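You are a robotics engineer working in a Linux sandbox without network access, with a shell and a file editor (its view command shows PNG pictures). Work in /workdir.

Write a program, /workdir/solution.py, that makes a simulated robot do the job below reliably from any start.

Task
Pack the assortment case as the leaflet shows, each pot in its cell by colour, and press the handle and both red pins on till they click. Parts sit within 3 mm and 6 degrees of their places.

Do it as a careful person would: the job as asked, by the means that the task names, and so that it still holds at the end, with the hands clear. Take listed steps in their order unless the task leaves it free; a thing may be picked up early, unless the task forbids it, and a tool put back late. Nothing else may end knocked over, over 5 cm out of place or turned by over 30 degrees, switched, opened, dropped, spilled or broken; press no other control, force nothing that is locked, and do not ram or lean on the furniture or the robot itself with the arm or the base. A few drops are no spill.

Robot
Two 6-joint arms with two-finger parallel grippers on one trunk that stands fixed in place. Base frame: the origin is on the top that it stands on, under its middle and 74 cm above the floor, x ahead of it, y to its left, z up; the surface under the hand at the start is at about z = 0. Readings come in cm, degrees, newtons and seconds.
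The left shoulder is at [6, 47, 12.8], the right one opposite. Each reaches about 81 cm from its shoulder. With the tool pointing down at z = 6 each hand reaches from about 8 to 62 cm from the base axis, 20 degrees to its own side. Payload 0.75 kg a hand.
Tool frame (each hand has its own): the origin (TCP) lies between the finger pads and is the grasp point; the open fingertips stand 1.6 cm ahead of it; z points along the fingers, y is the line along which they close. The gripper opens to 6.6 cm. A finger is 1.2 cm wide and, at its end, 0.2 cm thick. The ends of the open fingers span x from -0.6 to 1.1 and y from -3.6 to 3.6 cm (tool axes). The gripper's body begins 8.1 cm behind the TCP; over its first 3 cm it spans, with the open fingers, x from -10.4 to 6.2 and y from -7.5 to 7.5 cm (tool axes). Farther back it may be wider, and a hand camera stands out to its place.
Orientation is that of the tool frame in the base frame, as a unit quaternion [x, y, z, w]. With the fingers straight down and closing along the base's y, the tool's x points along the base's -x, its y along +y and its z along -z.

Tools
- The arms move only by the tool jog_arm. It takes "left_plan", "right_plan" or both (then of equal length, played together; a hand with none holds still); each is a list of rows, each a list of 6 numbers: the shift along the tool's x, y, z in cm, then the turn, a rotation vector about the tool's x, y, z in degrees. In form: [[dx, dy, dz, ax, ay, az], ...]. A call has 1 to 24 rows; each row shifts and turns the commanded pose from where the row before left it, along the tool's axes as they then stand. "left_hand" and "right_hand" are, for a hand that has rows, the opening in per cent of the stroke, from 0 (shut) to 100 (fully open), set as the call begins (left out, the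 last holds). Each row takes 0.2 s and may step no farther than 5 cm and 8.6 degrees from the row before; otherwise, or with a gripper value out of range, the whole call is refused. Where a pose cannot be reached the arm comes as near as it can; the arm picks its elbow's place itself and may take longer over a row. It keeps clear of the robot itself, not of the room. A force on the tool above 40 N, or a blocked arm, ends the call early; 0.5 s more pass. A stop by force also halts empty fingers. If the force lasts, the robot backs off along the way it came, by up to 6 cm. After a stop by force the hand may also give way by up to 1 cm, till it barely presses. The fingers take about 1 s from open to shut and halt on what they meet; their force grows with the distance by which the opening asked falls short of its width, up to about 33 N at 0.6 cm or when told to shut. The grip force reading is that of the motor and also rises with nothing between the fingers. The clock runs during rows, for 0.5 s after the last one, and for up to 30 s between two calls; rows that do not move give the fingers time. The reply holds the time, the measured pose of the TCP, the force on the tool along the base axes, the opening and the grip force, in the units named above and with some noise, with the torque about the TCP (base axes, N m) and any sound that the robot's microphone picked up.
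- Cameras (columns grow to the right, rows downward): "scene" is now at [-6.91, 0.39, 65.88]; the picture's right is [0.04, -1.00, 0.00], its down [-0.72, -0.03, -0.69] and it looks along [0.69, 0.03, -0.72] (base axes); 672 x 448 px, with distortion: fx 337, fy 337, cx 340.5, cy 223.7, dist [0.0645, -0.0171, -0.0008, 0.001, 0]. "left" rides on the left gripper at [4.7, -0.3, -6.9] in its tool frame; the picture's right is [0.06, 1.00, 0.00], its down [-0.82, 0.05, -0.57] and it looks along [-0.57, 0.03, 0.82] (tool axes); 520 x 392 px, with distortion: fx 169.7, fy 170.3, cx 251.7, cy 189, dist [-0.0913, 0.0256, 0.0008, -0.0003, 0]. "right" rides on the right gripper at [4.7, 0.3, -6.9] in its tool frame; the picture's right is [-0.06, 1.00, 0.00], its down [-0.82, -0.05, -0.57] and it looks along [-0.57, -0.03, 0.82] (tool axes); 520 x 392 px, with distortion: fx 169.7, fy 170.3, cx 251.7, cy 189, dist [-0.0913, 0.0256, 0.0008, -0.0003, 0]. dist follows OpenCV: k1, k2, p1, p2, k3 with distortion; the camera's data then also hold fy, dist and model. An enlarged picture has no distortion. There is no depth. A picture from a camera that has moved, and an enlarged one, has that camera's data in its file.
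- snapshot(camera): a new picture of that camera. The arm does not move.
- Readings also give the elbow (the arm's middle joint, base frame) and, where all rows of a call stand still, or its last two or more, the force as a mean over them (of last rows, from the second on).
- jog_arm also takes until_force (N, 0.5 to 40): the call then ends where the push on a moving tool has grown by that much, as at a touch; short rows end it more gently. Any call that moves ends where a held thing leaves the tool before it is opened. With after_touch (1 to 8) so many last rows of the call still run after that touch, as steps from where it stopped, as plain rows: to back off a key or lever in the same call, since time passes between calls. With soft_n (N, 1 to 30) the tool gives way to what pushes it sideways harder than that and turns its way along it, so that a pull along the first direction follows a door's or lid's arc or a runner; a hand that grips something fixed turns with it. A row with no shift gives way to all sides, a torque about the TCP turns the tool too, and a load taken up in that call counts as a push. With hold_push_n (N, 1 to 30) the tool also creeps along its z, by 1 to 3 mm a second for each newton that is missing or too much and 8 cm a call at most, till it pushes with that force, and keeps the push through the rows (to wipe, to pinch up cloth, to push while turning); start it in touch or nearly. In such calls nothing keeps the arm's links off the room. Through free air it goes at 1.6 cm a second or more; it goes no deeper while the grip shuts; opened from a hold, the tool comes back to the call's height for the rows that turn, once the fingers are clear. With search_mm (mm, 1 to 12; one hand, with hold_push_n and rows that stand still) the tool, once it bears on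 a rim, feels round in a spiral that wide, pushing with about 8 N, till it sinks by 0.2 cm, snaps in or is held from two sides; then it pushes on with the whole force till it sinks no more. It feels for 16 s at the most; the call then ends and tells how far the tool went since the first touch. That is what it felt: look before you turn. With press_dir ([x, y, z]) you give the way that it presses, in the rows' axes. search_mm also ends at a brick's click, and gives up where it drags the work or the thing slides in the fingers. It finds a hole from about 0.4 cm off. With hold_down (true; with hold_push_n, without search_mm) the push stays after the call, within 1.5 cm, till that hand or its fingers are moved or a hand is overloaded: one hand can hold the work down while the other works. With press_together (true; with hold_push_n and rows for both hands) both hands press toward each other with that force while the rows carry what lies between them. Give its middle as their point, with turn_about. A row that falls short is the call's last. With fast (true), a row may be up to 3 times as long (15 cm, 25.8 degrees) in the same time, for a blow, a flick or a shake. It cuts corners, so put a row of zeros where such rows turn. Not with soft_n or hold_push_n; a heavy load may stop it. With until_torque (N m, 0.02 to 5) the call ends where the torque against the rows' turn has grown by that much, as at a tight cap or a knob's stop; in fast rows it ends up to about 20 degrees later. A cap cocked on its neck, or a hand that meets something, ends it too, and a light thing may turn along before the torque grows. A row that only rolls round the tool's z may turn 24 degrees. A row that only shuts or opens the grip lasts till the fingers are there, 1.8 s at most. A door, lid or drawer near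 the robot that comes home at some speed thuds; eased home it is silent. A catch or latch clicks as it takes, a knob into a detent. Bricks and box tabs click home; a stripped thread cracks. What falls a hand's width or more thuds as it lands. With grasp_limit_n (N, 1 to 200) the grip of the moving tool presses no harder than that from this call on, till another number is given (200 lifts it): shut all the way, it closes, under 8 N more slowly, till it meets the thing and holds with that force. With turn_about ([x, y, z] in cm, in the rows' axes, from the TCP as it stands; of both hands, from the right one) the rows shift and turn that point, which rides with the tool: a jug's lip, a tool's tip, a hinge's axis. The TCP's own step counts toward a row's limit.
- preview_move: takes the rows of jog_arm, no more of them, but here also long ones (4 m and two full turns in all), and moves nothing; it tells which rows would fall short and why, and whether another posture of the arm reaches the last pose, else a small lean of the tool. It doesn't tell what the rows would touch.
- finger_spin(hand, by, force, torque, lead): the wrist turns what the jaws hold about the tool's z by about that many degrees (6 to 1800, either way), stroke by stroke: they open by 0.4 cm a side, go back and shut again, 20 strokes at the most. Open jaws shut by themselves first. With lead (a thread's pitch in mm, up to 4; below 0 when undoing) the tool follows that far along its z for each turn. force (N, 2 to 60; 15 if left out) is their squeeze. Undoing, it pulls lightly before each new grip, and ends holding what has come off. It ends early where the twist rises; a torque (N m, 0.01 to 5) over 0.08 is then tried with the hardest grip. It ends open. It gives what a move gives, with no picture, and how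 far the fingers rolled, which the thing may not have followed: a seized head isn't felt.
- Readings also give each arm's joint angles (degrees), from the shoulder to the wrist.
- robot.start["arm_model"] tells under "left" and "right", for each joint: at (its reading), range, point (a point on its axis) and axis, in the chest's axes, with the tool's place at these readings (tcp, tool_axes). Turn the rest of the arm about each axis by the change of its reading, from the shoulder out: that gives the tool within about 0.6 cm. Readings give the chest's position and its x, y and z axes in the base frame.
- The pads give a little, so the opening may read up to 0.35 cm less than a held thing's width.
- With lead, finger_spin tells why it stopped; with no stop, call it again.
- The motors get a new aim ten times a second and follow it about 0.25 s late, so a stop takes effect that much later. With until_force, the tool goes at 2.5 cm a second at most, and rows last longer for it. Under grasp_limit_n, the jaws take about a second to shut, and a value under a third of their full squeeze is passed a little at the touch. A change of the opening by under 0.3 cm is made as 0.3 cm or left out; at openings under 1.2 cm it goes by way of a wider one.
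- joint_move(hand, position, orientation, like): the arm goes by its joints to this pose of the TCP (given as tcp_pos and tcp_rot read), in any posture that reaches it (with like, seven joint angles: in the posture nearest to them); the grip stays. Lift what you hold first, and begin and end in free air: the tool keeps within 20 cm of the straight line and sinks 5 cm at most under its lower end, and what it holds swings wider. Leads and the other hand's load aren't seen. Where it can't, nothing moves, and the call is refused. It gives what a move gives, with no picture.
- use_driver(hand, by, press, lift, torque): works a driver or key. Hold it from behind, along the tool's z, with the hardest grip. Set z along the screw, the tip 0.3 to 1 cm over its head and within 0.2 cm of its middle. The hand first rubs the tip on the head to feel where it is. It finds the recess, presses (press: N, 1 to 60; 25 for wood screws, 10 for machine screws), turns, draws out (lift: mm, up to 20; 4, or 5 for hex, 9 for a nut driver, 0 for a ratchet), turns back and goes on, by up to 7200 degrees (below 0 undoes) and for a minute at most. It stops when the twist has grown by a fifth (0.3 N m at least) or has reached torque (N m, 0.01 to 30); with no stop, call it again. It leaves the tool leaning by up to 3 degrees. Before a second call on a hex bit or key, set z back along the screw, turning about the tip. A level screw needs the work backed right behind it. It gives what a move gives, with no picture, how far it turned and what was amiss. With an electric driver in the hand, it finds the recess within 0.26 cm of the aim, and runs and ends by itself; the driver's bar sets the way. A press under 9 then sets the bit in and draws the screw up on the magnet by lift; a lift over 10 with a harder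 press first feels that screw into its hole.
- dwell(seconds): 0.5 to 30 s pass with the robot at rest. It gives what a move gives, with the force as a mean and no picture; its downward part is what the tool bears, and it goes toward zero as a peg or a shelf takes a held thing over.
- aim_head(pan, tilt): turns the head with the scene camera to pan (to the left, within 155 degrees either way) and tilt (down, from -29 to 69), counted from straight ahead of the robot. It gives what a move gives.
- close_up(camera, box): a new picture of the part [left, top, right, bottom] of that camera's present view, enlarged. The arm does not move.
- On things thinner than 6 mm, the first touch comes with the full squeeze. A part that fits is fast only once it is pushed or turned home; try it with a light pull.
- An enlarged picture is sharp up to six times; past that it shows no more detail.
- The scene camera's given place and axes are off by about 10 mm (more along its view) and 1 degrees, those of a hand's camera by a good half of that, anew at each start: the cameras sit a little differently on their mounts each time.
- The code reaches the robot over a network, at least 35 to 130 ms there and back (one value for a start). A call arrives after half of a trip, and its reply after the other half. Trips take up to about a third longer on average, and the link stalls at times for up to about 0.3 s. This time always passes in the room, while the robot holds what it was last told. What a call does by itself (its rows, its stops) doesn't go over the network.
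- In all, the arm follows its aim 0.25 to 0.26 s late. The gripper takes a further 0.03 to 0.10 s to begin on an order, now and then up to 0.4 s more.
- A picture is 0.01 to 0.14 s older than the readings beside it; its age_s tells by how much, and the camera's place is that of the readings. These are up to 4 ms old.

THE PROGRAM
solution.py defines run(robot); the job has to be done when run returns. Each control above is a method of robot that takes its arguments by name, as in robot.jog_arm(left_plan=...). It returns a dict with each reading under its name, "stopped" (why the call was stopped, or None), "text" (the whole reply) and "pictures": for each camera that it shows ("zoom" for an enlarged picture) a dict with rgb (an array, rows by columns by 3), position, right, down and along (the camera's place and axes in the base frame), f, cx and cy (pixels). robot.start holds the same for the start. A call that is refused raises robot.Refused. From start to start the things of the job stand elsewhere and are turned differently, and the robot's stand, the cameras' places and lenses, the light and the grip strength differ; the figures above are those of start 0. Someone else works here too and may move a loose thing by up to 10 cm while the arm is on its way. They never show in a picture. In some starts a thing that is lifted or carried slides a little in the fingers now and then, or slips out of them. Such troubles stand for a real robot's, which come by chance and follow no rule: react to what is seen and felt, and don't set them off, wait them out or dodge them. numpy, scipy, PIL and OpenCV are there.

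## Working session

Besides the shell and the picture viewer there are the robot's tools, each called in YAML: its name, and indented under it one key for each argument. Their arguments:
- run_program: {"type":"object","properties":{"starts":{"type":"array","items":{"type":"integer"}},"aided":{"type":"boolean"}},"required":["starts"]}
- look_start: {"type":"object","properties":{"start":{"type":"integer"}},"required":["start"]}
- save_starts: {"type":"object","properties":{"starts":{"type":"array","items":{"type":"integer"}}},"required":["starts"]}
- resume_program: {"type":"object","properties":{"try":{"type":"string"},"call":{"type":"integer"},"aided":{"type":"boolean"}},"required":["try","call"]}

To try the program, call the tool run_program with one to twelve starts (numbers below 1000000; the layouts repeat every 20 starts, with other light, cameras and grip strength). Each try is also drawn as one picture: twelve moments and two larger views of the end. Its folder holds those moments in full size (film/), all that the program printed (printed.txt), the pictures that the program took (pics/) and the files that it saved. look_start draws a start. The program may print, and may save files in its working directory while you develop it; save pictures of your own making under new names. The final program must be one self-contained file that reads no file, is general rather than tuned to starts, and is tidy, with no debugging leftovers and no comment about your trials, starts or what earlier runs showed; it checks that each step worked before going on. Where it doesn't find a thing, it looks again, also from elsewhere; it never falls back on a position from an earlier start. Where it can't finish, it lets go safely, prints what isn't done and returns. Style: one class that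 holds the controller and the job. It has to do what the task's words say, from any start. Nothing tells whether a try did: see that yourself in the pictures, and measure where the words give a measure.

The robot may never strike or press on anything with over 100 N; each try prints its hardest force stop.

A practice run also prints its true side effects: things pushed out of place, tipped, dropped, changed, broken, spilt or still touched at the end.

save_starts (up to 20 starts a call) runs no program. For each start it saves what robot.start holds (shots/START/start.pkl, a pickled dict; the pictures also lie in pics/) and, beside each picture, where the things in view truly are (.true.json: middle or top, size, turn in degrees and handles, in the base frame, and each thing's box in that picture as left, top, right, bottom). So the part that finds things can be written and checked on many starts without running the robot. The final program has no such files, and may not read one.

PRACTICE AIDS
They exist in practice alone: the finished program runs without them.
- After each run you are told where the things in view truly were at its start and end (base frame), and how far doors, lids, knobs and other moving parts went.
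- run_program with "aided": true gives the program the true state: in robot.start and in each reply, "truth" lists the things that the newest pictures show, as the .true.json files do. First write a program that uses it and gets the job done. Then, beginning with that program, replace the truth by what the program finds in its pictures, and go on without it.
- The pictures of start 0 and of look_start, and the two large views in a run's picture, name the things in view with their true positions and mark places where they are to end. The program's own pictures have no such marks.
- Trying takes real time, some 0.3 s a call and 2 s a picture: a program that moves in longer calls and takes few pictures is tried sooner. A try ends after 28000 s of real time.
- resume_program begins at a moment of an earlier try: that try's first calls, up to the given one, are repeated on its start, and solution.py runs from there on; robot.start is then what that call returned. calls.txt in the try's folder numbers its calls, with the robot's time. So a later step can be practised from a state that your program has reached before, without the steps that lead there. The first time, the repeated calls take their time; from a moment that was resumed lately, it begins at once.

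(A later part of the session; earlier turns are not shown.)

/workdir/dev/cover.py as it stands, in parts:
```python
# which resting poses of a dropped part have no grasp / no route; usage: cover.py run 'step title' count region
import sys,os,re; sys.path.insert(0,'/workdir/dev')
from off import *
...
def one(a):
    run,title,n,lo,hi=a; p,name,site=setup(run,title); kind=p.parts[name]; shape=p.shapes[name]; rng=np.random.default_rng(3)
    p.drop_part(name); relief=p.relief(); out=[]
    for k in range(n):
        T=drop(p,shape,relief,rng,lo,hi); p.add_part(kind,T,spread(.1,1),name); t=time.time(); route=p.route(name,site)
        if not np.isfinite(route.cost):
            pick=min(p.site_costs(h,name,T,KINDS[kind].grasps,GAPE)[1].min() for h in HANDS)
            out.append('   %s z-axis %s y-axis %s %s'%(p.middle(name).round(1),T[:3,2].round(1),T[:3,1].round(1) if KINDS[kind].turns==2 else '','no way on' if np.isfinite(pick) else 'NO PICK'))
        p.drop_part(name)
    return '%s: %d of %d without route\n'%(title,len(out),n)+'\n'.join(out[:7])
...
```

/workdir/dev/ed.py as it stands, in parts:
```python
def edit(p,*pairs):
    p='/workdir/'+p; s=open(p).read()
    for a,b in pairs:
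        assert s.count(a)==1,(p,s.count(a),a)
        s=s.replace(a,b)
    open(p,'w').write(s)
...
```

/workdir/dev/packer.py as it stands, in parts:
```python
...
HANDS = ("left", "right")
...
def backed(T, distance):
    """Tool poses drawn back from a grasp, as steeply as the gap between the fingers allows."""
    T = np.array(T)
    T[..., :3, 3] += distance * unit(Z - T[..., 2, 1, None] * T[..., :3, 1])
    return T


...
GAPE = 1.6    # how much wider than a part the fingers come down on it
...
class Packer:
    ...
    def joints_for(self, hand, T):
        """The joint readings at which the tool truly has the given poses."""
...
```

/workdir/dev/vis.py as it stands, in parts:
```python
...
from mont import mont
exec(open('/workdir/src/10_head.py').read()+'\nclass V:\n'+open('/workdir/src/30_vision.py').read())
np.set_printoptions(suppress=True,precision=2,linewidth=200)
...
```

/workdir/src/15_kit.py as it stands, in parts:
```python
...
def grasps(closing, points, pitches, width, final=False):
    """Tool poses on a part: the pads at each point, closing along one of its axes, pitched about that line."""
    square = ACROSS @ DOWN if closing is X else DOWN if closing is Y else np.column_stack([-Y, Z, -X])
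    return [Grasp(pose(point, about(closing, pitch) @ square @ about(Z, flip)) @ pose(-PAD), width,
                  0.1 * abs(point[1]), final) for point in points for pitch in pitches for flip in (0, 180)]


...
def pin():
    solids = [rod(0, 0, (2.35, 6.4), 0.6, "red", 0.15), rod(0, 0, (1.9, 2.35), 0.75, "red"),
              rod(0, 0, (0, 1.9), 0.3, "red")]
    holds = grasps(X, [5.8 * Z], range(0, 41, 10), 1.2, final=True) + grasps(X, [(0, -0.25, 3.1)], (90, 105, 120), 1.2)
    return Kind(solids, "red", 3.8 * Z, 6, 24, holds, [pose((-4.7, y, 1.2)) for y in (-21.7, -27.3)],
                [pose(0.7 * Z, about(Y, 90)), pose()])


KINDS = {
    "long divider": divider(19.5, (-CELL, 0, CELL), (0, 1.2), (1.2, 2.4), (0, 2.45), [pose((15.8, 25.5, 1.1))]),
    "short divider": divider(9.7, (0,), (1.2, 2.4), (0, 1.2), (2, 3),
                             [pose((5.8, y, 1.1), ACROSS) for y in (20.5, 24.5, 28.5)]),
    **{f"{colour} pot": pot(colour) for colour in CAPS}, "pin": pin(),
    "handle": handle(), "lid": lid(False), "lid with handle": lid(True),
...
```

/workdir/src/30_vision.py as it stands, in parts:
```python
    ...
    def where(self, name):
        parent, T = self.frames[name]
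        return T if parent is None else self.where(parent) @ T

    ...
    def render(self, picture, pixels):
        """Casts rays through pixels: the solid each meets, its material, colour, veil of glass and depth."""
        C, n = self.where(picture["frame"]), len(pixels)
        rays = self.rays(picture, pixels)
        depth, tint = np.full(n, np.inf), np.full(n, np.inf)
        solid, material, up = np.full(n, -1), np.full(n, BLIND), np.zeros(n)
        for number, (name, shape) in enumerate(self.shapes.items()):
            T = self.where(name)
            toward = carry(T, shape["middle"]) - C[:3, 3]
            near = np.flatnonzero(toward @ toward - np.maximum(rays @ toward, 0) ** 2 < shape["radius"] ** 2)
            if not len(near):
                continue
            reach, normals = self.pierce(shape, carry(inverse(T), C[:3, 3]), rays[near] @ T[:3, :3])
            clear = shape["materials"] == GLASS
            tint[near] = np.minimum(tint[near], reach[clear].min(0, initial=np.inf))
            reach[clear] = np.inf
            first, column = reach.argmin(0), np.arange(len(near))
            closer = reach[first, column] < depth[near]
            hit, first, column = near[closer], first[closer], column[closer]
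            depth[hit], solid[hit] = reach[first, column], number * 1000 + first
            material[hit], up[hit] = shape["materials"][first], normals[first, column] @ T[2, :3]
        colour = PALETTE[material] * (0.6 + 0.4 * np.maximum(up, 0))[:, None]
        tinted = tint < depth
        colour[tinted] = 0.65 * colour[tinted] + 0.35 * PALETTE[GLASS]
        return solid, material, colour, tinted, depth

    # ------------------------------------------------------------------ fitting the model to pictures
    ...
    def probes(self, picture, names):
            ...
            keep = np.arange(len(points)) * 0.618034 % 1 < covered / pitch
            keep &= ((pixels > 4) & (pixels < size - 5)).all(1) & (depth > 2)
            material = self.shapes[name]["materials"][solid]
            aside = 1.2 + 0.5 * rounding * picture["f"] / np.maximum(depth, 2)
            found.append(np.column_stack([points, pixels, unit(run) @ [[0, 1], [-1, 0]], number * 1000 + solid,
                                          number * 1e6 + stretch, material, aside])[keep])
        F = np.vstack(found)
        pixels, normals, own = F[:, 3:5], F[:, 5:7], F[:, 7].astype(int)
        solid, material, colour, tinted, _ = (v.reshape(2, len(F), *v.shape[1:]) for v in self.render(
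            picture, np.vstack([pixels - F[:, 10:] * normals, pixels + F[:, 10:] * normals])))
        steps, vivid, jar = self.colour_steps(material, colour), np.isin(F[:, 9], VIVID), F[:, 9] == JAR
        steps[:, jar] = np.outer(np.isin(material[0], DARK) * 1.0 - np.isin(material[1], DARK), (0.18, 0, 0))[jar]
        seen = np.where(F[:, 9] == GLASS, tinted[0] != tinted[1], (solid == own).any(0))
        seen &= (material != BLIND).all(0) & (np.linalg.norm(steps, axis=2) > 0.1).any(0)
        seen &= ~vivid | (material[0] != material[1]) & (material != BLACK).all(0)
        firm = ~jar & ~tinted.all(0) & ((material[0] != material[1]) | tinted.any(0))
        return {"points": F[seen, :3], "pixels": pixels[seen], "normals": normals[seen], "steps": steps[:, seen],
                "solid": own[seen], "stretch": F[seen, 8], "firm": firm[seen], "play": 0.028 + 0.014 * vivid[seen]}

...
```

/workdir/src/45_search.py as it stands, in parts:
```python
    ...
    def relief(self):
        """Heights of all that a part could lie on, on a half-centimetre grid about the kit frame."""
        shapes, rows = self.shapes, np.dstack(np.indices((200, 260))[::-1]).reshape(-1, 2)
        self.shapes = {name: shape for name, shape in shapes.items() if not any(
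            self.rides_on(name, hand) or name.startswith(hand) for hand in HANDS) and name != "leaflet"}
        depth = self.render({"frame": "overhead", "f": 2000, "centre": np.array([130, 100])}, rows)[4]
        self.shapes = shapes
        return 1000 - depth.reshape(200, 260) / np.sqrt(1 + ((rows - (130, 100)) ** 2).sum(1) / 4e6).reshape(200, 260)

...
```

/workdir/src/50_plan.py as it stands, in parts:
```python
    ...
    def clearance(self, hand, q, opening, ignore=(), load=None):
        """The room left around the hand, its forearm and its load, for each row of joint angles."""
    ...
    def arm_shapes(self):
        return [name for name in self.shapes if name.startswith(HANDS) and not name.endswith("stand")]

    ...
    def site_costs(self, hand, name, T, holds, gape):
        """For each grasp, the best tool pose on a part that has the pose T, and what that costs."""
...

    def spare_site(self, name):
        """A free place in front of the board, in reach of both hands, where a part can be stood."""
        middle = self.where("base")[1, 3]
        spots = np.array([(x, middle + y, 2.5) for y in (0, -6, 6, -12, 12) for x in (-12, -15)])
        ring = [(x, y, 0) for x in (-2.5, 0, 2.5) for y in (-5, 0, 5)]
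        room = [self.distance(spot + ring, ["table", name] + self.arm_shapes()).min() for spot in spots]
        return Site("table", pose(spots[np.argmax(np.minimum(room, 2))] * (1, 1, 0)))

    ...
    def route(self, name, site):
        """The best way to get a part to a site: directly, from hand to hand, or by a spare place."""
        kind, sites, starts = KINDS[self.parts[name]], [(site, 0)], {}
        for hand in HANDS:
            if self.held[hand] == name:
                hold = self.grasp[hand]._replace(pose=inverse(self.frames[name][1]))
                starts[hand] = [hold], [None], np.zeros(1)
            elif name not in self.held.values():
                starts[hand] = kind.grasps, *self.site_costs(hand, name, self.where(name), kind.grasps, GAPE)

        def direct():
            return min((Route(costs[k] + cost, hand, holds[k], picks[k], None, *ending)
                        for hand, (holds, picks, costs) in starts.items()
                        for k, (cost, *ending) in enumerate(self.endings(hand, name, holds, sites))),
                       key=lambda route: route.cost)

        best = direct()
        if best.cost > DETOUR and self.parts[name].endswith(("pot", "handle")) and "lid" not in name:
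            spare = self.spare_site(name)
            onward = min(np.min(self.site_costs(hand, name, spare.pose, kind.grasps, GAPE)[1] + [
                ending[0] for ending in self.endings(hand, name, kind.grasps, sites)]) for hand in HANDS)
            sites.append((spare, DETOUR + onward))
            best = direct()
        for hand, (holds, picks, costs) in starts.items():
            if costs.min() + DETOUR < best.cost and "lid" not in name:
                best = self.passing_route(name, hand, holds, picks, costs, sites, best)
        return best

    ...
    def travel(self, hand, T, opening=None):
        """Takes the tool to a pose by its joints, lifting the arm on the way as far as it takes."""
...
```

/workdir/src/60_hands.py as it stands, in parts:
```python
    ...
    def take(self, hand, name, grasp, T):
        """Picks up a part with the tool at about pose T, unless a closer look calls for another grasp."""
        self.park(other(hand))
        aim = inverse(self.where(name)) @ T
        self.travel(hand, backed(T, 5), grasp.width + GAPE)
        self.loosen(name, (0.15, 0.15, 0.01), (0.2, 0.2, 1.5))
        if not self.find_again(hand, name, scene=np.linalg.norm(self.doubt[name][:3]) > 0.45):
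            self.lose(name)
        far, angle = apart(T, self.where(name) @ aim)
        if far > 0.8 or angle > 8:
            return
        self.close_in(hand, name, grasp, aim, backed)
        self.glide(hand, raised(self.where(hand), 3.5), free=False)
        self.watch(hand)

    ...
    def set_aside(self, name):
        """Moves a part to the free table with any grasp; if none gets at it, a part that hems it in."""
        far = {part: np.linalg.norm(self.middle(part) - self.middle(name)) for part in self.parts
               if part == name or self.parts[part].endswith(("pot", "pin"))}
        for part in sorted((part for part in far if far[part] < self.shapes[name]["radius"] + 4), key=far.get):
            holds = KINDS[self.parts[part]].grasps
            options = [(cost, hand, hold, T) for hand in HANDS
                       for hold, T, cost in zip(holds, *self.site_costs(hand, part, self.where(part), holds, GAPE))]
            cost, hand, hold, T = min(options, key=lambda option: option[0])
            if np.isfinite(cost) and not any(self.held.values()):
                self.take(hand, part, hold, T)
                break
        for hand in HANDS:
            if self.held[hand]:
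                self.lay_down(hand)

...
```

```bash
cd /workdir && cat > /tmp/e.py <<'E'
import sys; sys.path.insert(0,'/workdir/dev')
from ed import *
edit('src/30_vision.py',
('''the solid each meets, its material, colour, veil of glass and depth."""''','''the solid each meets, its material and colour, the way to any glass and to it."""'''),
('''        return solid, material, colour, tinted, depth
''','''        return solid, material, colour, tint, depth
'''),
('''        solid, material, colour, tinted, _ = (v.reshape(2, len(F), *v.shape[1:]) for v in self.render(
            picture, np.vstack([pixels - F[:, 10:] * normals, pixels + F[:, 10:] * normals])))
''','''        solid, material, colour, tint, depth = (v.reshape(2, len(F), *v.shape[1:]) for v in self.render(
            picture, np.vstack([pixels - F[:, 10:] * normals, pixels + F[:, 10:] * normals])))
        tinted = tint < depth
'''))
edit('src/45_search.py',
('''        depth = self.render({"frame": "overhead", "f": 2000, "centre": np.array([130, 100])}, rows)[4]
''','''        depth = np.minimum(*self.render({"frame": "overhead", "f": 2000, "centre": np.array([130, 100])}, rows)[3:])
'''))
edit('src/15_kit.py',
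('''    holds = grasps(X, [5.8 * Z], range(0, 41, 10), 1.2, final=True) + grasps(X, [(0, -0.25, 3.1)], (90, 105, 120), 1.2)
''','''    holds = grasps(X, [5.8 * Z], range(0, 41, 10), 1.2, final=True)
    holds += grasps(X, [(0, -0.3, 3.1), (0, -0.3, 4.2)], (90, 105, 120), 1.2) + grasps(X, [(0, -0.3, 1)], (90, 115), 0.6)
'''))
edit('src/50_plan.py',
('''    def spare_site(self, name):''','''    def pick_costs(self, hand, name):
        """For each grasp, how best to pick a part up and what that costs; more where the fingers cannot open wide."""
        wide, narrow = (self.site_costs(hand, name, self.where(name), KINDS[self.parts[name]].grasps, gape)
                        for gape in (GAPE, GAPE / 2))
        cramped = np.isinf(wide[1])
        return np.where(cramped[:, None, None], narrow[0], wide[0]), np.where(cramped, narrow[1] + 8, wide[1])

    def spare_site(self, name):'''),
('''kind.grasps, *self.site_costs(hand, name, self.where(name), kind.grasps, GAPE)''','''kind.grasps, *self.pick_costs(hand, name)'''))
edit('src/60_hands.py',
('''        self.travel(hand, backed(T, 5), grasp.width + GAPE)
''','''        room = self.clearance(hand, self.joints_for(hand, T)[None], grasp.width + GAPE, [name] + self.arm_shapes())[0]
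        self.travel(hand, backed(T, 5), grasp.width + (GAPE if room > -0.2 else GAPE / 2))
'''),
('''            holds = KINDS[self.parts[part]].grasps
            options = [(cost, hand, hold, T) for hand in HANDS
                       for hold, T, cost in zip(holds, *self.site_costs(hand, part, self.where(part), holds, GAPE))]
''','''            options = [(cost, hand, hold, T) for hand in HANDS
                       for hold, T, cost in zip(KINDS[self.parts[part]].grasps, *self.pick_costs(hand, part))]
'''))
edit('dev/cover.py',("p.site_costs(h,name,T,KINDS[kind].grasps,GAPE)[1].min()","p.pick_costs(h,name)[1].min()"),("out[:7]","out[:12]"))
E
python3 /tmp/e.py && ./build.sh e3 && time OMP_NUM_THREADS=1 python3 -W ignore dev/cover.py lsphn
```

```text
2072 solution.py
the long divider: 0 of 24 without route

short divider 2: 0 of 30 without route

the blue pot in cell 6: 0 of 50 without route

the handle: 2 of 30 without route
   [ 3.1 -4.   5.6] z-axis [ 0.1 -0.7  0.7] y-axis [-0.9  0.3  0.4] NO PICK
   [ 2.9 -0.9  5.6] z-axis [-0.1  0.5  0.8] y-axis [-0.8 -0.5  0.2] NO PICK
the left pin: 1 of 40 without route
   [ -1.8 -23.9   1.6] z-axis [-0.2 -1.  -0. ] y-axis  NO PICK
real	1m45.878s
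user	2m40.372s
sys	0m0.160s
```

```bash
cd /workdir && cat dev/mock.py | head -60; timeout 550 python3 -W ignore dev/mock.py 1 2>&1 | tail -8
```

```text
import sys,inspect as I; sys.path.insert(0,'/workdir/dev')
from off import *
class M(Packer):
    def send(s,hand,commands,**o):
        s.rows+=len(commands); s.q[hand]=np.array(commands[-1]); s.draw_arm(hand); return True
    def get_in_step(s,h): pass
    def grip(s,h,o): s.opening[h]=o if o>0 else s.grasp[h].width-.1; s.draw_arm(h)
    def look(s,h,parts=(),scene=False):
        s.npic+=1+bool(scene)
        for n in parts: s.doubt[n]=spread(.05,.5)
        return dict.fromkeys(parts,True)
    def make_sure(s,n): pass
    def reconsider(s,*a): return False
    def bear_down(s,*a): s.clicked=True; return True
    def report(s,t): print('   TROUBLE',t); raise SystemExit if s.stop else t
    def route(s,name,site):
        t=time.process_time(); r=super().route(name,site)
        if not np.isfinite(r.cost): print('NO ROUTE',name)
        elif name not in s.held.values() or not r.final:
            tl=lambda T:'%.0f'%np.degrees(np.arccos(-T[2,2]))
            print('  ',name,'%.1f'%r.cost,r.hand,'pick',tl(r.pick) if r.pick is not None else '-','meet %s %s'%(tl(r.meeting[0]@r.grasp.pose),tl(r.meeting[0]@r.meeting[1].pose)) if r.meeting else ('put ' if r.final else 'spare ')+tl(s.where(r.site.frame)@r.site.pose@r.grasp.pose),'cpu %.1f'%(time.process_time()-t)) if s.verbose or not r.final or r.cost>2 else 0
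        return r
for a in sys.argv[1:]:
    s,dy=(a+':0').split(':')[:2]
    r=Run('008_start'+s); p=r.at(99,M); ks=sorted(r.files); p.place('neighbour',pose(),None,NEIGHBOUR); p.verbose=0; p.stop=0
    p.robot.k=ks[6]-1; colours=p.read_leaflet(); pics=[r.pic(p,k) for k in ks[4:6]]
    p.kit.update({'long divider':1,'short divider':3,'red pot':2,'yellow pot':2,'green pot':2,'blue pot':2,'pin':2,'handle':1,'lid':1})
    p.picture=lambda cam,pt,w: min(pics,key=lambda q:np.linalg.norm(p.project(q,pt)-(336,224))); p.gather(pics)
    for n in p.parts:
        T=p.where(n); low=carry(T,p.shapes[n]['edges'][:,:3])[:,2].min()
        if low<0: p.place(n,raised(T,-low))
    p.place('base',pose(-float(dy)*Y)@p.where('base')); p.rows=p.npic=0
    for h in HANDS: p.lag[h]*=0; p.lag_doubt[h]*=0; p.draw_arm(h)
    packer.FRICTION[:]=1e-9; packer.GEAR_LOSS[:]=0
    print('==',a,inverse(p.where('base'))[:3,3]); t=time.time()
    for st in p.steps(colours):
        try:
            if st.kind=="short divider" and p.verbose==0: h,_=p.fetch(p.choose(st.kind,st.site),st.site); p.show(h); T=p.where(h); print("   show",T[:3,3],T[:3,2],np.degrees(p.q[h]))
            p.install(st)
        except Trouble as e: import traceback; print('FAILED',st[0],[f.name for f in traceback.extract_tb(e.__traceback__)]); break
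    print('   rows',p.rows,'pics',p.npic,'t %.0f'%(time.time()-t))
   show [-8.12  3.42 18.94] [-0.38 -0.19 -0.91] [-57.69  25.63  70.78 -24.97  86.9   21.55]
   blue pot 1 2.4 right pick 30 put 30 cpu 0.3
   red pot 2 4.3 right pick 1 meet 33 57 cpu 1.5
   red pot 2 4.3 right pick - meet 41 54 cpu 0.9
   handle 1 6.0 left pick 2 meet 37 53 cpu 0.3
   handle 1 5.7 left pick - meet 43 48 cpu 0.1
   pin 1 3.9 right pick 30 put 30 cpu 0.2
   rows 2301 pics 182 t 8
```

run_program:
  starts: [100,106,111,113,114,15,116,117,118,119,107,109]
  aided: true

```text
start 100: the program ran to its end; ended at 991 s after 657 calls; force stops 0; side effects: none; picture: runs/015_start100/film.png
truly, at the start (base frame, cm): long divider middle [47.0, 28.5, 2.3], turned -90.0 degrees; short divider middle [37.0, 31.5, 2.3], turned 0.0 degrees; short divider middle [37.0, 27.5, 2.3], turned 0.0 degrees; short divider middle [37.0, 23.5, 2.3], turned 0.0 degrees; blue-lidded pot middle [39.0, -21.5, 3.6], turned -90.0 degrees; yellow-lidded pot middle [32.6, -15.3, 3.6], turned -90.0 degrees; green-lidded pot middle [45.4, -21.5, 3.6], turned -90.0 degrees; red-lidded pot middle [32.6, -27.7, 3.6], turned -90.0 degrees; red-lidded pot middle [52.8, -35.6, 1.6], turned -156.0 degrees; blue-lidded pot middle [39.0, -27.7, 3.6], turned -90.0 degrees; yellow-lidded pot middle [32.6, -21.5, 3.6], turned -90.0 degrees; green-lidded pot middle [39.0, -15.3, 3.6], turned -90.0 degrees; clear case lid middle [44.0, 3.0, 3.2], turned -90.0 degrees; black case handle middle [27.0, 27.5, 2.7], turned -90.0 degrees; red locking pin middle [26.5, -18.7, 4.4], turned -90.0 degrees; red locking pin middle [26.5, -24.3, 4.4], turned -90.0 degrees
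truly, at the end (base frame, cm): long divider middle [31.2, 2.9, 2.5], turned -90.0 degrees; short divider middle [31.3, 7.9, 2.5], turned 0.0 degrees; short divider middle [31.3, 3.0, 2.5], turned -1.0 degrees; short divider middle [31.2, -2.0, 2.5], turned 0.0 degrees; blue-lidded pot middle [33.8, 10.2, 3.8], turned -31.0 degrees; yellow-lidded pot middle [33.8, 5.4, 3.8], turned -76.0 degrees; green-lidded pot middle [28.7, -4.5, 3.8], turned -77.0 degrees; red-lidded pot middle [33.7, -4.5, 3.8], turned -63.0 degrees; red-lidded pot middle [28.8, 10.4, 3.8], turned -120.0 degrees; blue-lidded pot middle [28.8, 5.5, 3.8], turned -77.0 degrees; yellow-lidded pot middle [28.8, 0.6, 3.8], turned -89.0 degrees; green-lidded pot middle [33.7, 0.5, 3.8], turned -75.0 degrees; clear case lid middle [31.3, 3.0, 5.6], turned -90.0 degrees; black case handle middle [31.3, 3.0, 8.8], turned 90.0 degrees; red locking pin middle [31.3, 14.4, 5.3], turned -29.0 degrees; red locking pin middle [31.2, -8.5, 5.3], turned 135.0 degrees
83 the long divider 1 does not go down
The case is packed, closed and pinned.

start 106: the program ran to its end; ended at 1158 s after 803 calls; force stops 0; side effects: none; picture: runs/015_start106/film.png
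truly, at the start (base frame, cm): long divider middle [47.0, 28.5, 2.3], turned -90.0 degrees; short divider middle [37.0, 31.5, 2.3], turned 0.0 degrees; short divider middle [37.0, 27.5, 2.3], turned 0.0 degrees; short divider middle [37.0, 23.5, 2.3], turned 0.0 degrees; blue-lidded pot middle [39.0, -21.5, 3.6], turned -90.0 degrees; yellow-lidded pot middle [32.6, -15.3, 3.6], turned -90.0 degrees; green-lidded pot middle [45.4, -21.5, 3.6], turned -90.0 degrees; red-lidded pot middle [32.5, -32.9, 3.4], turned -12.0 degrees; red-lidded pot middle [49.2, -31.6, 3.4], turned -134.0 degrees; blue-lidded pot middle [37.7, -37.0, 1.6], turned 2.0 degrees; yellow-lidded pot middle [32.6, -21.5, 3.6], turned -90.0 degrees; green-lidded pot middle [39.0, -15.3, 3.6], turned -90.0 degrees; clear case lid middle [44.0, 3.0, 3.2], turned -90.0 degrees; black case handle middle [22.9, 23.3, 1.4], turned -129.0 degrees; red locking pin middle [26.5, -18.7, 4.4], turned -90.0 degrees; red locking pin middle [26.5, -24.3, 4.4], turned -90.0 degrees
truly, at the end (base frame, cm): long divider middle [31.1, 3.1, 2.5], turned -90.0 degrees; short divider middle [31.0, 8.0, 2.5], turned 0.0 degrees; short divider middle [31.1, 3.1, 2.5], turned 0.0 degrees; short divider middle [31.1, -1.9, 2.5], turned 0.0 degrees; blue-lidded pot middle [33.5, 10.5, 3.8], turned -120.0 degrees; yellow-lidded pot middle [33.5, 5.6, 3.8], turned -106.0 degrees; green-lidded pot middle [28.6, -4.3, 3.8], turned -76.0 degrees; red-lidded pot middle [33.5, -4.2, 3.8], turned 19.0 degrees; red-lidded pot middle [28.5, 10.4, 3.8], turned -121.0 degrees; blue-lidded pot middle [28.7, 5.4, 3.8], turned -152.0 degrees; yellow-lidded pot middle [28.6, 0.6, 3.8], turned -90.0 degrees; green-lidded pot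 middle [33.5, 0.8, 3.8], turned 14.0 degrees; clear case lid middle [31.1, 3.0, 5.6], turned -90.0 degrees; black case handle middle [31.1, 3.0, 8.8], turned 91.0 degrees; red locking pin middle [31.1, 14.4, 5.3], turned -134.0 degrees; red locking pin middle [31.1, -8.3, 5.3], turned -44.0 degrees
283 the green pot 1 has slipped out
612 the lid 1 is not where it should be
669 there is no clear way for the arm
692 the lid does not go down
The case is packed, closed and pinned.

start 111: the program ran to its end; ended at 981 s after 697 calls; force stops 0; side effects: none; picture: runs/015_start111/film.png
truly, at the start (base frame, cm): long divider middle [47.0, 28.5, 2.3], turned -90.0 degrees; short divider middle [37.0, 31.5, 2.3], turned 0.0 degrees; short divider middle [37.0, 27.5, 2.3], turned 0.0 degrees; short divider middle [37.0, 23.5, 2.3], turned 0.0 degrees; blue-lidded pot middle [39.0, -21.5, 3.6], turned -90.0 degrees; yellow-lidded pot middle [32.6, -15.3, 3.6], turned -90.0 degrees; green-lidded pot middle [45.4, -21.5, 3.6], turned -90.0 degrees; red-lidded pot middle [34.9, -36.6, 1.6], turned -7.0 degrees; red-lidded pot middle [49.0, -36.7, 1.6], turned -1.0 degrees; blue-lidded pot middle [39.0, -27.7, 3.6], turned -90.0 degrees; yellow-lidded pot middle [32.6, -21.5, 3.6], turned -90.0 degrees; green-lidded pot middle [39.0, -15.3, 3.6], turned -90.0 degrees; clear case lid middle [44.0, 3.0, 3.2], turned -90.0 degrees; black case handle middle [24.1, 18.2, 1.7], turned -172.0 degrees; red locking pin middle [26.5, -18.7, 4.4], turned -90.0 degrees; red locking pin middle [26.5, -24.3, 4.4], turned -90.0 degrees
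truly, at the end (base frame, cm): long divider middle [31.2, 2.9, 2.5], turned -90.0 degrees; short divider middle [31.2, 7.8, 2.5], turned 0.0 degrees; short divider middle [31.1, 3.0, 2.5], turned 0.0 degrees; short divider middle [31.1, -1.9, 2.5], turned 0.0 degrees; blue-lidded pot middle [33.6, 10.4, 3.9], turned -120.0 degrees; yellow-lidded pot middle [33.7, 5.3, 3.8], turned -107.0 degrees; green-lidded pot middle [28.7, -4.5, 3.8], turned -76.0 degrees; red-lidded pot middle [33.7, -4.4, 3.8], turned -108.0 degrees; red-lidded pot middle [28.6, 10.3, 3.8], turned -163.0 degrees; blue-lidded pot middle [28.7, 5.3, 3.8], turned -77.0 degrees; yellow-lidded pot middle [28.7, 0.5, 3.8], turned -180.0 degrees; green-lidded pot middle [33.6, 0.4, 3.8], turned -74.0 degrees; clear case lid middle [31.2, 2.9, 5.6], turned -90.0 degrees; black case handle middle [31.2, 2.9, 8.8], turned 90.0 degrees; red locking pin middle [31.1, 14.3, 5.3], turned -133.0 degrees; red locking pin middle [31.2, -8.4, 5.3], turned -45.0 degrees
The case is packed, closed and pinned.

start 113: the program ran to its end; ended at 880 s after 643 calls; force stops 0; side effects: none; picture: runs/015_start113/film.png
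truly, at the start (base frame, cm): long divider middle [47.0, 28.5, 2.3], turned -90.0 degrees; short divider middle [37.0, 31.5, 2.3], turned 0.0 degrees; short divider middle [37.0, 27.5, 2.3], turned 0.0 degrees; short divider middle [37.0, 23.5, 2.3], turned 0.0 degrees; blue-lidded pot middle [39.0, -21.5, 3.6], turned -90.0 degrees; yellow-lidded pot middle [32.6, -15.3, 3.6], turned -90.0 degrees; green-lidded pot middle [45.4, -21.5, 3.6], turned -90.0 degrees; red-lidded pot middle [32.6, -27.7, 3.6], turned -90.0 degrees; red-lidded pot middle [46.0, -31.5, 3.4], turned -33.0 degrees; blue-lidded pot middle [39.0, -27.7, 3.6], turned -90.0 degrees; yellow-lidded pot middle [32.6, -21.5, 3.6], turned -90.0 degrees; green-lidded pot middle [39.0, -15.3, 3.6], turned -90.0 degrees; clear case lid middle [44.0, 3.0, 3.2], turned -90.0 degrees; black case handle middle [27.0, 36.0, 1.7], turned -17.0 degrees; red locking pin middle [26.5, -18.7, 4.4], turned -90.0 degrees; red locking pin middle [26.5, -24.3, 4.4], turned -90.0 degrees
truly, at the end (base frame, cm): long divider middle [31.2, 2.9, 2.5], turned -90.0 degrees; short divider middle [31.2, 7.8, 2.5], turned 0.0 degrees; short divider middle [31.2, 2.9, 2.5], turned 0.0 degrees; short divider middle [31.3, -2.0, 2.5], turned 0.0 degrees; blue-lidded pot middle [33.6, 10.4, 3.8], turned -30.0 degrees; yellow-lidded pot middle [33.7, 5.3, 3.8], turned -75.0 degrees; green-lidded pot middle [28.7, -4.5, 3.8], turned -76.0 degrees; red-lidded pot middle [33.6, -4.5, 3.8], turned -60.0 degrees; red-lidded pot middle [28.7, 10.3, 3.8], turned 28.0 degrees; blue-lidded pot middle [28.6, 5.4, 3.8], turned -78.0 degrees; yellow-lidded pot middle [28.7, 0.5, 3.8], turned -90.0 degrees; green-lidded pot middle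 [33.6, 0.5, 3.8], turned -75.0 degrees; clear case lid middle [31.1, 2.9, 5.6], turned -90.0 degrees; black case handle middle [31.1, 2.9, 8.8], turned 91.0 degrees; red locking pin middle [31.1, 14.3, 5.3], turned -28.0 degrees; red locking pin middle [31.2, -8.5, 5.3], turned -44.0 degrees
478 the handle 1 has shifted in the fingers
The case is packed, closed and pinned.

start 114: the program ran to its end; ended at 1073 s after 752 calls; force stops 0; side effects: none; picture: runs/015_start114/film.png
truly, at the start (base frame, cm): long divider middle [42.0, 28.5, 2.3], turned -90.0 degrees; short divider middle [32.0, 31.5, 2.3], turned 0.0 degrees; short divider middle [32.0, 27.5, 2.3], turned 0.0 degrees; short divider middle [32.0, 23.5, 2.3], turned 0.0 degrees; blue-lidded pot middle [34.0, -21.5, 3.6], turned -90.0 degrees; yellow-lidded pot middle [27.6, -15.3, 3.6], turned -90.0 degrees; green-lidded pot middle [49.6, -20.6, 1.6], turned 88.0 degrees; red-lidded pot middle [27.6, -27.7, 3.6], turned -90.0 degrees; red-lidded pot middle [35.8, -35.6, 1.6], turned 1.0 degrees; blue-lidded pot middle [34.0, -27.7, 3.6], turned -90.0 degrees; yellow-lidded pot middle [27.6, -21.5, 3.6], turned -90.0 degrees; green-lidded pot middle [34.0, -15.3, 3.6], turned -90.0 degrees; clear case lid middle [39.0, 3.0, 3.2], turned -90.0 degrees; black case handle middle [23.7, 34.1, 1.7], turned 17.0 degrees; red locking pin middle [21.5, -18.7, 4.4], turned -90.0 degrees; red locking pin middle [21.5, -24.3, 4.4], turned -90.0 degrees
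truly, at the end (base frame, cm): long divider middle [26.1, 2.9, 2.5], turned -90.0 degrees; short divider middle [26.1, 7.8, 2.5], turned 0.0 degrees; short divider middle [26.1, 2.9, 2.5], turned 0.0 degrees; short divider middle [26.1, -1.9, 2.5], turned 0.0 degrees; blue-lidded pot middle [28.5, 10.2, 3.8], turned -60.0 degrees; yellow-lidded pot middle [28.5, 5.4, 3.8], turned -89.0 degrees; green-lidded pot middle [23.6, -4.3, 3.8], turned -168.0 degrees; red-lidded pot middle [28.6, -4.4, 3.8], turned -62.0 degrees; red-lidded pot middle [23.6, 10.4, 3.8], turned 3.0 degrees; blue-lidded pot middle [23.6, 5.4, 3.8], turned -76.0 degrees; yellow-lidded pot middle [23.6, 0.4, 3.8], turned 0.0 degrees; green-lidded pot middle [28.6, 0.6, 3.8], turned -76.0 degrees; clear case lid middle [26.1, 2.9, 5.6], turned -90.0 degrees; black case handle middle [26.1, 2.9, 8.8], turned -90.0 degrees; red locking pin middle [26.1, 14.3, 5.3], turned -134.0 degrees; red locking pin middle [26.1, -8.5, 5.3], turned -44.0 degrees
245 the yellow pot 1 has slipped out
266 the yellow pot 1 has slipped out
316 the green pot 1 has slipped out
The case is packed, closed and pinned.

start 15: the program ran to its end; ended at 1062 s after 703 calls; force stops 0; side effects: none; picture: runs/015_start15/film.png
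truly, at the start (base frame, cm): long divider middle [47.0, 28.5, 2.3], turned -90.0 degrees; short divider middle [37.0, 31.5, 2.3], turned 0.0 degrees; short divider middle [37.0, 27.5, 2.3], turned 0.0 degrees; short divider middle [37.0, 23.5, 2.3], turned 0.0 degrees; blue-lidded pot middle [39.0, -21.5, 3.6], turned -90.0 degrees; yellow-lidded pot middle [32.6, -15.3, 3.6], turned -90.0 degrees; green-lidded pot middle [45.4, -21.5, 3.6], turned -90.0 degrees; red-lidded pot middle [30.9, -37.5, 2.0], turned -14.0 degrees; red-lidded pot middle [45.4, -27.7, 3.6], turned -90.0 degrees; blue-lidded pot middle [42.6, -37.0, 1.6], turned -179.0 degrees; yellow-lidded pot middle [32.6, -21.5, 3.6], turned -90.0 degrees; green-lidded pot middle [39.0, -15.3, 3.6], turned -90.0 degrees; clear case lid middle [44.0, 3.0, 3.2], turned -90.0 degrees; black case handle middle [23.3, 21.4, 1.6], turned -86.0 degrees; red locking pin middle [26.5, -18.7, 4.4], turned -90.0 degrees; red locking pin middle [26.5, -24.3, 4.4], turned -90.0 degrees
truly, at the end (base frame, cm): long divider middle [31.1, 3.1, 2.5], turned -90.0 degrees; short divider middle [31.1, 7.9, 2.5], turned 0.0 degrees; short divider middle [31.1, 3.1, 2.5], turned 0.0 degrees; short divider middle [31.1, -1.8, 2.5], turned 0.0 degrees; blue-lidded pot middle [33.4, 10.4, 3.8], turned -121.0 degrees; yellow-lidded pot middle [33.6, 5.5, 3.8], turned -88.0 degrees; green-lidded pot middle [28.5, -4.3, 3.8], turned 12.0 degrees; red-lidded pot middle [28.6, 10.5, 3.8], turned -63.0 degrees; red-lidded pot middle [33.6, -4.2, 3.8], turned -63.0 degrees; blue-lidded pot middle [28.7, 5.4, 3.8], turned 164.0 degrees; yellow-lidded pot middle [28.5, 0.6, 3.8], turned -90.0 degrees; green-lidded pot middle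 [33.6, 0.6, 3.8], turned -82.0 degrees; clear case lid middle [31.1, 3.0, 5.6], turned -90.0 degrees; black case handle middle [31.1, 3.0, 8.8], turned 90.0 degrees; red locking pin middle [31.1, 14.4, 5.3], turned -133.0 degrees; red locking pin middle [31.1, -8.4, 5.3], turned 133.0 degrees
The case is packed, closed and pinned.

start 116: the program ran to its end; ended at 974 s after 710 calls; force stops 0; side effects: none; picture: runs/015_start116/film.png
truly, at the start (base frame, cm): long divider middle [47.0, 28.5, 2.3], turned -90.0 degrees; short divider middle [37.0, 31.5, 2.3], turned 0.0 degrees; short divider middle [37.0, 27.5, 2.3], turned 0.0 degrees; short divider middle [37.0, 23.5, 2.3], turned 0.0 degrees; blue-lidded pot middle [39.0, -21.5, 3.6], turned -90.0 degrees; yellow-lidded pot middle [32.6, -15.3, 3.6], turned -90.0 degrees; green-lidded pot middle [45.4, -21.5, 3.6], turned -90.0 degrees; red-lidded pot middle [37.2, -32.9, 3.4], turned 158.0 degrees; red-lidded pot middle [45.8, -32.0, 3.4], turned 164.0 degrees; blue-lidded pot middle [39.0, -27.7, 3.6], turned -90.0 degrees; yellow-lidded pot middle [32.6, -21.5, 3.6], turned -90.0 degrees; green-lidded pot middle [39.0, -15.3, 3.6], turned -90.0 degrees; clear case lid middle [44.0, 3.0, 3.2], turned -90.0 degrees; black case handle middle [26.0, 29.0, 1.7], turned 160.0 degrees; red locking pin middle [26.5, -18.7, 4.4], turned -90.0 degrees; red locking pin middle [26.5, -24.3, 4.4], turned -90.0 degrees
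truly, at the end (base frame, cm): long divider middle [31.1, 3.0, 2.5], turned -90.0 degrees; short divider middle [31.1, 7.8, 2.5], turned 0.0 degrees; short divider middle [31.1, 3.0, 2.5], turned 0.0 degrees; short divider middle [31.1, -1.9, 2.5], turned 180.0 degrees; blue-lidded pot middle [33.5, 10.4, 3.8], turned -121.0 degrees; yellow-lidded pot middle [33.8, 5.5, 3.8], turned -84.0 degrees; green-lidded pot middle [28.6, -4.5, 3.8], turned -77.0 degrees; red-lidded pot middle [33.5, -4.4, 3.8], turned -173.0 degrees; red-lidded pot middle [28.7, 10.5, 3.8], turned 146.0 degrees; blue-lidded pot middle [28.7, 5.3, 3.8], turned -75.0 degrees; yellow-lidded pot middle [28.7, 0.5, 3.8], turned -90.0 degrees; green-lidded pot middle [33.6, 0.4, 3.8], turned -75.0 degrees; clear case lid middle [31.1, 2.9, 5.6], turned -90.0 degrees; black case handle middle [31.1, 2.9, 8.8], turned 90.0 degrees; red locking pin middle [31.1, 14.3, 5.3], turned -134.0 degrees; red locking pin middle [31.1, -8.4, 5.3], turned -44.0 degrees
252 the yellow pot 1 has slipped out
496 the red pot 2 sits askew
The case is packed, closed and pinned.

start 117: the program ran to its end; ended at 1007 s after 693 calls; force stops 0; side effects: none; picture: runs/015_start117/film.png
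truly, at the start (base frame, cm): long divider middle [47.0, 28.5, 2.3], turned -90.0 degrees; short divider middle [37.0, 31.5, 2.3], turned 0.0 degrees; short divider middle [37.0, 27.5, 2.3], turned 0.0 degrees; short divider middle [37.0, 23.5, 2.3], turned 0.0 degrees; blue-lidded pot middle [39.0, -21.5, 3.6], turned -90.0 degrees; yellow-lidded pot middle [32.6, -15.3, 3.6], turned -90.0 degrees; green-lidded pot middle [45.4, -21.5, 3.6], turned -90.0 degrees; red-lidded pot middle [30.9, -35.8, 1.6], turned 178.0 degrees; red-lidded pot middle [47.3, -31.8, 3.4], turned -24.0 degrees; blue-lidded pot middle [38.4, -31.6, 3.4], turned -173.0 degrees; yellow-lidded pot middle [32.6, -21.5, 3.6], turned -90.0 degrees; green-lidded pot middle [39.0, -15.3, 3.6], turned -90.0 degrees; clear case lid middle [44.0, 3.0, 3.2], turned -90.0 degrees; black case handle middle [28.0, 31.0, 1.7], turned 103.0 degrees; red locking pin middle [26.5, -18.7, 4.4], turned -90.0 degrees; red locking pin middle [26.5, -24.3, 4.4], turned -90.0 degrees
truly, at the end (base frame, cm): long divider middle [31.1, 2.9, 2.5], turned -90.0 degrees; short divider middle [31.2, 7.8, 2.5], turned 0.0 degrees; short divider middle [31.2, 2.9, 2.5], turned 0.0 degrees; short divider middle [31.1, -1.9, 2.5], turned 180.0 degrees; blue-lidded pot middle [33.6, 10.3, 3.8], turned -120.0 degrees; yellow-lidded pot middle [33.7, 5.4, 3.8], turned -106.0 degrees; green-lidded pot middle [28.8, -4.4, 3.8], turned -76.0 degrees; red-lidded pot middle [28.7, 10.3, 3.8], turned 109.0 degrees; red-lidded pot middle [33.5, -4.4, 3.8], turned 25.0 degrees; blue-lidded pot middle [28.7, 5.3, 3.8], turned -144.0 degrees; yellow-lidded pot middle [28.7, 0.4, 3.8], turned -90.0 degrees; green-lidded pot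 middle [33.6, 0.4, 3.8], turned -90.0 degrees; clear case lid middle [31.2, 3.0, 5.6], turned -90.0 degrees; black case handle middle [31.2, 3.0, 8.8], turned 90.0 degrees; red locking pin middle [31.1, 14.3, 5.3], turned -132.0 degrees; red locking pin middle [31.2, -8.5, 5.3], turned -44.0 degrees
The case is packed, closed and pinned.

start 118: the program ran to its end; ended at 1051 s after 715 calls; force stops 0; side effects: none; picture: runs/015_start118/film.png
truly, at the start (base frame, cm): long divider middle [47.0, 28.5, 2.3], turned -90.0 degrees; short divider middle [37.0, 31.5, 2.3], turned 0.0 degrees; short divider middle [37.0, 27.5, 2.3], turned 0.0 degrees; short divider middle [37.0, 23.5, 2.3], turned 0.0 degrees; blue-lidded pot middle [39.0, -21.5, 3.6], turned -90.0 degrees; yellow-lidded pot middle [32.6, -15.3, 3.6], turned -90.0 degrees; green-lidded pot middle [45.4, -21.5, 3.6], turned -90.0 degrees; red-lidded pot middle [30.5, -36.6, 1.6], turned -170.0 degrees; red-lidded pot middle [46.2, -37.5, 2.0], turned -129.0 degrees; blue-lidded pot middle [39.0, -37.1, 1.6], turned 176.0 degrees; yellow-lidded pot middle [32.6, -21.5, 3.6], turned -90.0 degrees; green-lidded pot middle [39.0, -15.3, 3.6], turned -90.0 degrees; clear case lid middle [44.0, 3.0, 3.2], turned -90.0 degrees; black case handle middle [22.3, 28.4, 1.3], turned 90.0 degrees; red locking pin middle [26.5, -18.7, 4.4], turned -90.0 degrees; red locking pin middle [26.5, -24.3, 4.4], turned -90.0 degrees
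truly, at the end (base frame, cm): long divider middle [31.1, 3.0, 2.5], turned -90.0 degrees; short divider middle [31.1, 7.8, 2.5], turned 0.0 degrees; short divider middle [31.1, 3.0, 2.5], turned 0.0 degrees; short divider middle [31.1, -1.9, 2.5], turned 0.0 degrees; blue-lidded pot middle [33.6, 10.3, 3.8], turned -120.0 degrees; yellow-lidded pot middle [33.6, 5.3, 3.8], turned -88.0 degrees; green-lidded pot middle [28.6, -4.4, 3.8], turned -77.0 degrees; red-lidded pot middle [33.6, -4.3, 3.8], turned -145.0 degrees; red-lidded pot middle [28.6, 10.4, 3.8], turned -155.0 degrees; blue-lidded pot middle [28.7, 5.4, 3.8], turned -123.0 degrees; yellow-lidded pot middle [28.6, 0.5, 3.8], turned -90.0 degrees; green-lidded pot middle [33.6, 0.4, 3.8], turned -76.0 degrees; clear case lid middle [31.2, 2.9, 5.6], turned -90.0 degrees; black case handle middle [31.2, 2.9, 8.8], turned 90.0 degrees; red locking pin middle [31.1, 14.3, 5.3], turned -135.0 degrees; red locking pin middle [31.1, -8.4, 5.3], turned -45.0 degrees
The case is packed, closed and pinned.

start 119: the program ran to its end; ended at 1110 s after 777 calls; force stops 0; side effects: none; picture: runs/015_start119/film.png
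truly, at the start (base frame, cm): long divider middle [47.0, 28.5, 2.3], turned -90.0 degrees; short divider middle [37.0, 31.5, 2.3], turned 0.0 degrees; short divider middle [37.0, 27.5, 2.3], turned 0.0 degrees; short divider middle [37.0, 23.5, 2.3], turned 0.0 degrees; blue-lidded pot middle [39.0, -21.5, 3.6], turned -90.0 degrees; yellow-lidded pot middle [32.6, -15.3, 3.6], turned -90.0 degrees; green-lidded pot middle [45.4, -21.5, 3.6], turned -90.0 degrees; red-lidded pot middle [32.6, -27.7, 3.6], turned -90.0 degrees; red-lidded pot middle [47.2, -31.6, 3.4], turned 146.0 degrees; blue-lidded pot middle [38.4, -31.8, 3.4], turned -101.0 degrees; yellow-lidded pot middle [32.6, -21.5, 3.6], turned -90.0 degrees; green-lidded pot middle [39.0, -15.3, 3.6], turned -90.0 degrees; clear case lid middle [44.0, 3.0, 3.2], turned -90.0 degrees; black case handle middle [24.5, 18.8, 1.7], turned 178.0 degrees; red locking pin middle [26.5, -18.7, 4.4], turned -90.0 degrees; red locking pin middle [26.5, -24.3, 4.4], turned -90.0 degrees
truly, at the end (base frame, cm): long divider middle [31.2, 3.0, 2.5], turned -90.0 degrees; short divider middle [31.3, 7.9, 2.5], turned 0.0 degrees; short divider middle [31.2, 2.9, 2.5], turned 0.0 degrees; short divider middle [31.2, -1.9, 2.5], turned 180.0 degrees; blue-lidded pot middle [33.7, 10.5, 3.8], turned -46.0 degrees; yellow-lidded pot middle [33.6, 5.4, 3.8], turned -75.0 degrees; green-lidded pot middle [28.7, -4.4, 3.8], turned -77.0 degrees; red-lidded pot middle [33.7, -4.3, 3.8], turned -62.0 degrees; red-lidded pot middle [28.6, 10.3, 3.8], turned 169.0 degrees; blue-lidded pot middle [28.8, 5.4, 3.8], turned -102.0 degrees; yellow-lidded pot middle [28.7, 0.5, 3.8], turned -91.0 degrees; green-lidded pot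 middle [33.6, 0.7, 3.8], turned 83.0 degrees; clear case lid middle [31.3, 3.1, 5.6], turned -90.0 degrees; black case handle middle [31.3, 3.1, 8.8], turned 90.0 degrees; red locking pin middle [31.3, 14.4, 5.3], turned -104.0 degrees; red locking pin middle [31.2, -8.3, 5.3], turned -47.0 degrees
259 the yellow pot 1 sits askew
307 the green pot 1 has slipped out
554 the blue pot 1 sits askew
The case is packed, closed and pinned.

start 107: the program ran to its end; ended at 957 s after 657 calls; force stops 0; side effects: none; picture: runs/015_start107/film.png
truly, at the start (base frame, cm): long divider middle [47.0, 18.5, 2.3], turned -90.0 degrees; short divider middle [37.0, 21.5, 2.3], turned 0.0 degrees; short divider middle [37.0, 17.5, 2.3], turned 0.0 degrees; short divider middle [37.0, 13.5, 2.3], turned 0.0 degrees; blue-lidded pot middle [39.0, -31.5, 3.6], turned -90.0 degrees; yellow-lidded pot middle [32.6, -25.3, 3.6], turned -90.0 degrees; green-lidded pot middle [45.4, -31.5, 3.6], turned -90.0 degrees; red-lidded pot middle [32.6, -37.7, 3.6], turned -90.0 degrees; red-lidded pot middle [43.1, -47.4, 2.0], turned 3.0 degrees; blue-lidded pot middle [39.0, -37.7, 3.6], turned -90.0 degrees; yellow-lidded pot middle [32.6, -31.5, 3.6], turned -90.0 degrees; green-lidded pot middle [39.0, -25.3, 3.6], turned -90.0 degrees; clear case lid middle [44.0, -7.0, 3.2], turned -90.0 degrees; black case handle middle [23.5, 18.0, 1.7], turned 110.0 degrees; red locking pin middle [26.5, -28.7, 4.4], turned -90.0 degrees; red locking pin middle [26.5, -34.3, 4.4], turned -90.0 degrees
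truly, at the end (base frame, cm): long divider middle [31.2, -7.1, 2.5], turned -90.0 degrees; short divider middle [31.3, -2.2, 2.5], turned 0.0 degrees; short divider middle [31.2, -7.0, 2.5], turned -179.0 degrees; short divider middle [31.2, -11.9, 2.5], turned 0.0 degrees; blue-lidded pot middle [33.6, 0.3, 3.8], turned -61.0 degrees; yellow-lidded pot middle [33.7, -4.6, 3.8], turned -75.0 degrees; green-lidded pot middle [28.8, -14.5, 3.8], turned -59.0 degrees; red-lidded pot middle [33.8, -14.4, 3.8], turned -44.0 degrees; red-lidded pot middle [28.8, 0.2, 3.8], turned 79.0 degrees; blue-lidded pot middle [28.8, -4.6, 3.8], turned 15.0 degrees; yellow-lidded pot middle [28.8, -9.5, 3.8], turned -76.0 degrees; green-lidded pot middle [33.6, -9.4, 3.8], turned -61.0 degrees; clear case lid middle [31.3, -7.0, 5.6], turned -90.0 degrees; black case handle middle [31.3, -7.0, 8.8], turned -90.0 degrees; red locking pin middle [31.2, 4.4, 5.3], turned -43.0 degrees; red locking pin middle [31.3, -18.4, 5.3], turned -31.0 degrees
The case is packed, closed and pinned.

start 109: the program ran to its end; ended at 963 s after 625 calls; force stops 0; side effects: none; picture: runs/015_start109/film.png
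truly, at the start (base frame, cm): long divider middle [42.0, 33.5, 2.3], turned -90.0 degrees; short divider middle [32.0, 36.5, 2.3], turned 0.0 degrees; short divider middle [32.0, 32.5, 2.3], turned 0.0 degrees; short divider middle [32.0, 28.5, 2.3], turned 0.0 degrees; blue-lidded pot middle [34.0, -16.5, 3.6], turned -90.0 degrees; yellow-lidded pot middle [27.6, -10.3, 3.6], turned -90.0 degrees; green-lidded pot middle [40.4, -16.5, 3.6], turned -90.0 degrees; red-lidded pot middle [30.0, -32.3, 2.0], turned 134.0 degrees; red-lidded pot middle [43.1, -27.5, 3.4], turned -88.0 degrees; blue-lidded pot middle [37.3, -31.5, 1.6], turned 175.0 degrees; yellow-lidded pot middle [27.6, -16.5, 3.6], turned -90.0 degrees; green-lidded pot middle [34.0, -10.3, 3.6], turned -90.0 degrees; clear case lid middle [39.0, 8.0, 3.2], turned -90.0 degrees; black case handle middle [21.3, 36.3, 1.7], turned 164.0 degrees; red locking pin middle [21.5, -13.7, 4.4], turned -90.0 degrees; red locking pin middle [21.5, -19.3, 4.4], turned -90.0 degrees
truly, at the end (base frame, cm): long divider middle [26.1, 8.1, 2.5], turned -90.0 degrees; short divider middle [26.2, 12.9, 2.5], turned 0.0 degrees; short divider middle [26.2, 8.0, 2.5], turned 0.0 degrees; short divider middle [26.1, 3.2, 2.5], turned 0.0 degrees; blue-lidded pot middle [28.7, 15.5, 3.8], turned -120.0 degrees; yellow-lidded pot middle [28.6, 10.5, 3.8], turned -74.0 degrees; green-lidded pot middle [23.6, 0.7, 3.8], turned 0.0 degrees; red-lidded pot middle [23.7, 15.4, 3.8], turned 45.0 degrees; red-lidded pot middle [28.5, 0.7, 3.8], turned -59.0 degrees; blue-lidded pot middle [23.7, 10.5, 3.8], turned 28.0 degrees; yellow-lidded pot middle [23.6, 5.6, 3.8], turned -105.0 degrees; green-lidded pot middle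 [28.6, 5.7, 3.8], turned -89.0 degrees; clear case lid middle [39.0, 8.0, 3.2], turned -90.0 degrees; black case handle middle [21.3, 36.3, 1.7], turned 164.0 degrees; red locking pin middle [21.5, -13.7, 4.4], turned -90.0 degrees; red locking pin middle [21.5, -19.3, 4.4], turned -90.0 degrees
547 the fingers do not get round the handle 1
572 the fingers do not get round the handle 1
597 the fingers do not get round the handle 1
603 the arm met something on its way
607 the arm met something on its way
610 the arm met something on its way
613 the arm met something on its way
616 the arm met something on its way
619 the arm met something on its way
622 the arm met something on its way
625 the arm met something on its way
```

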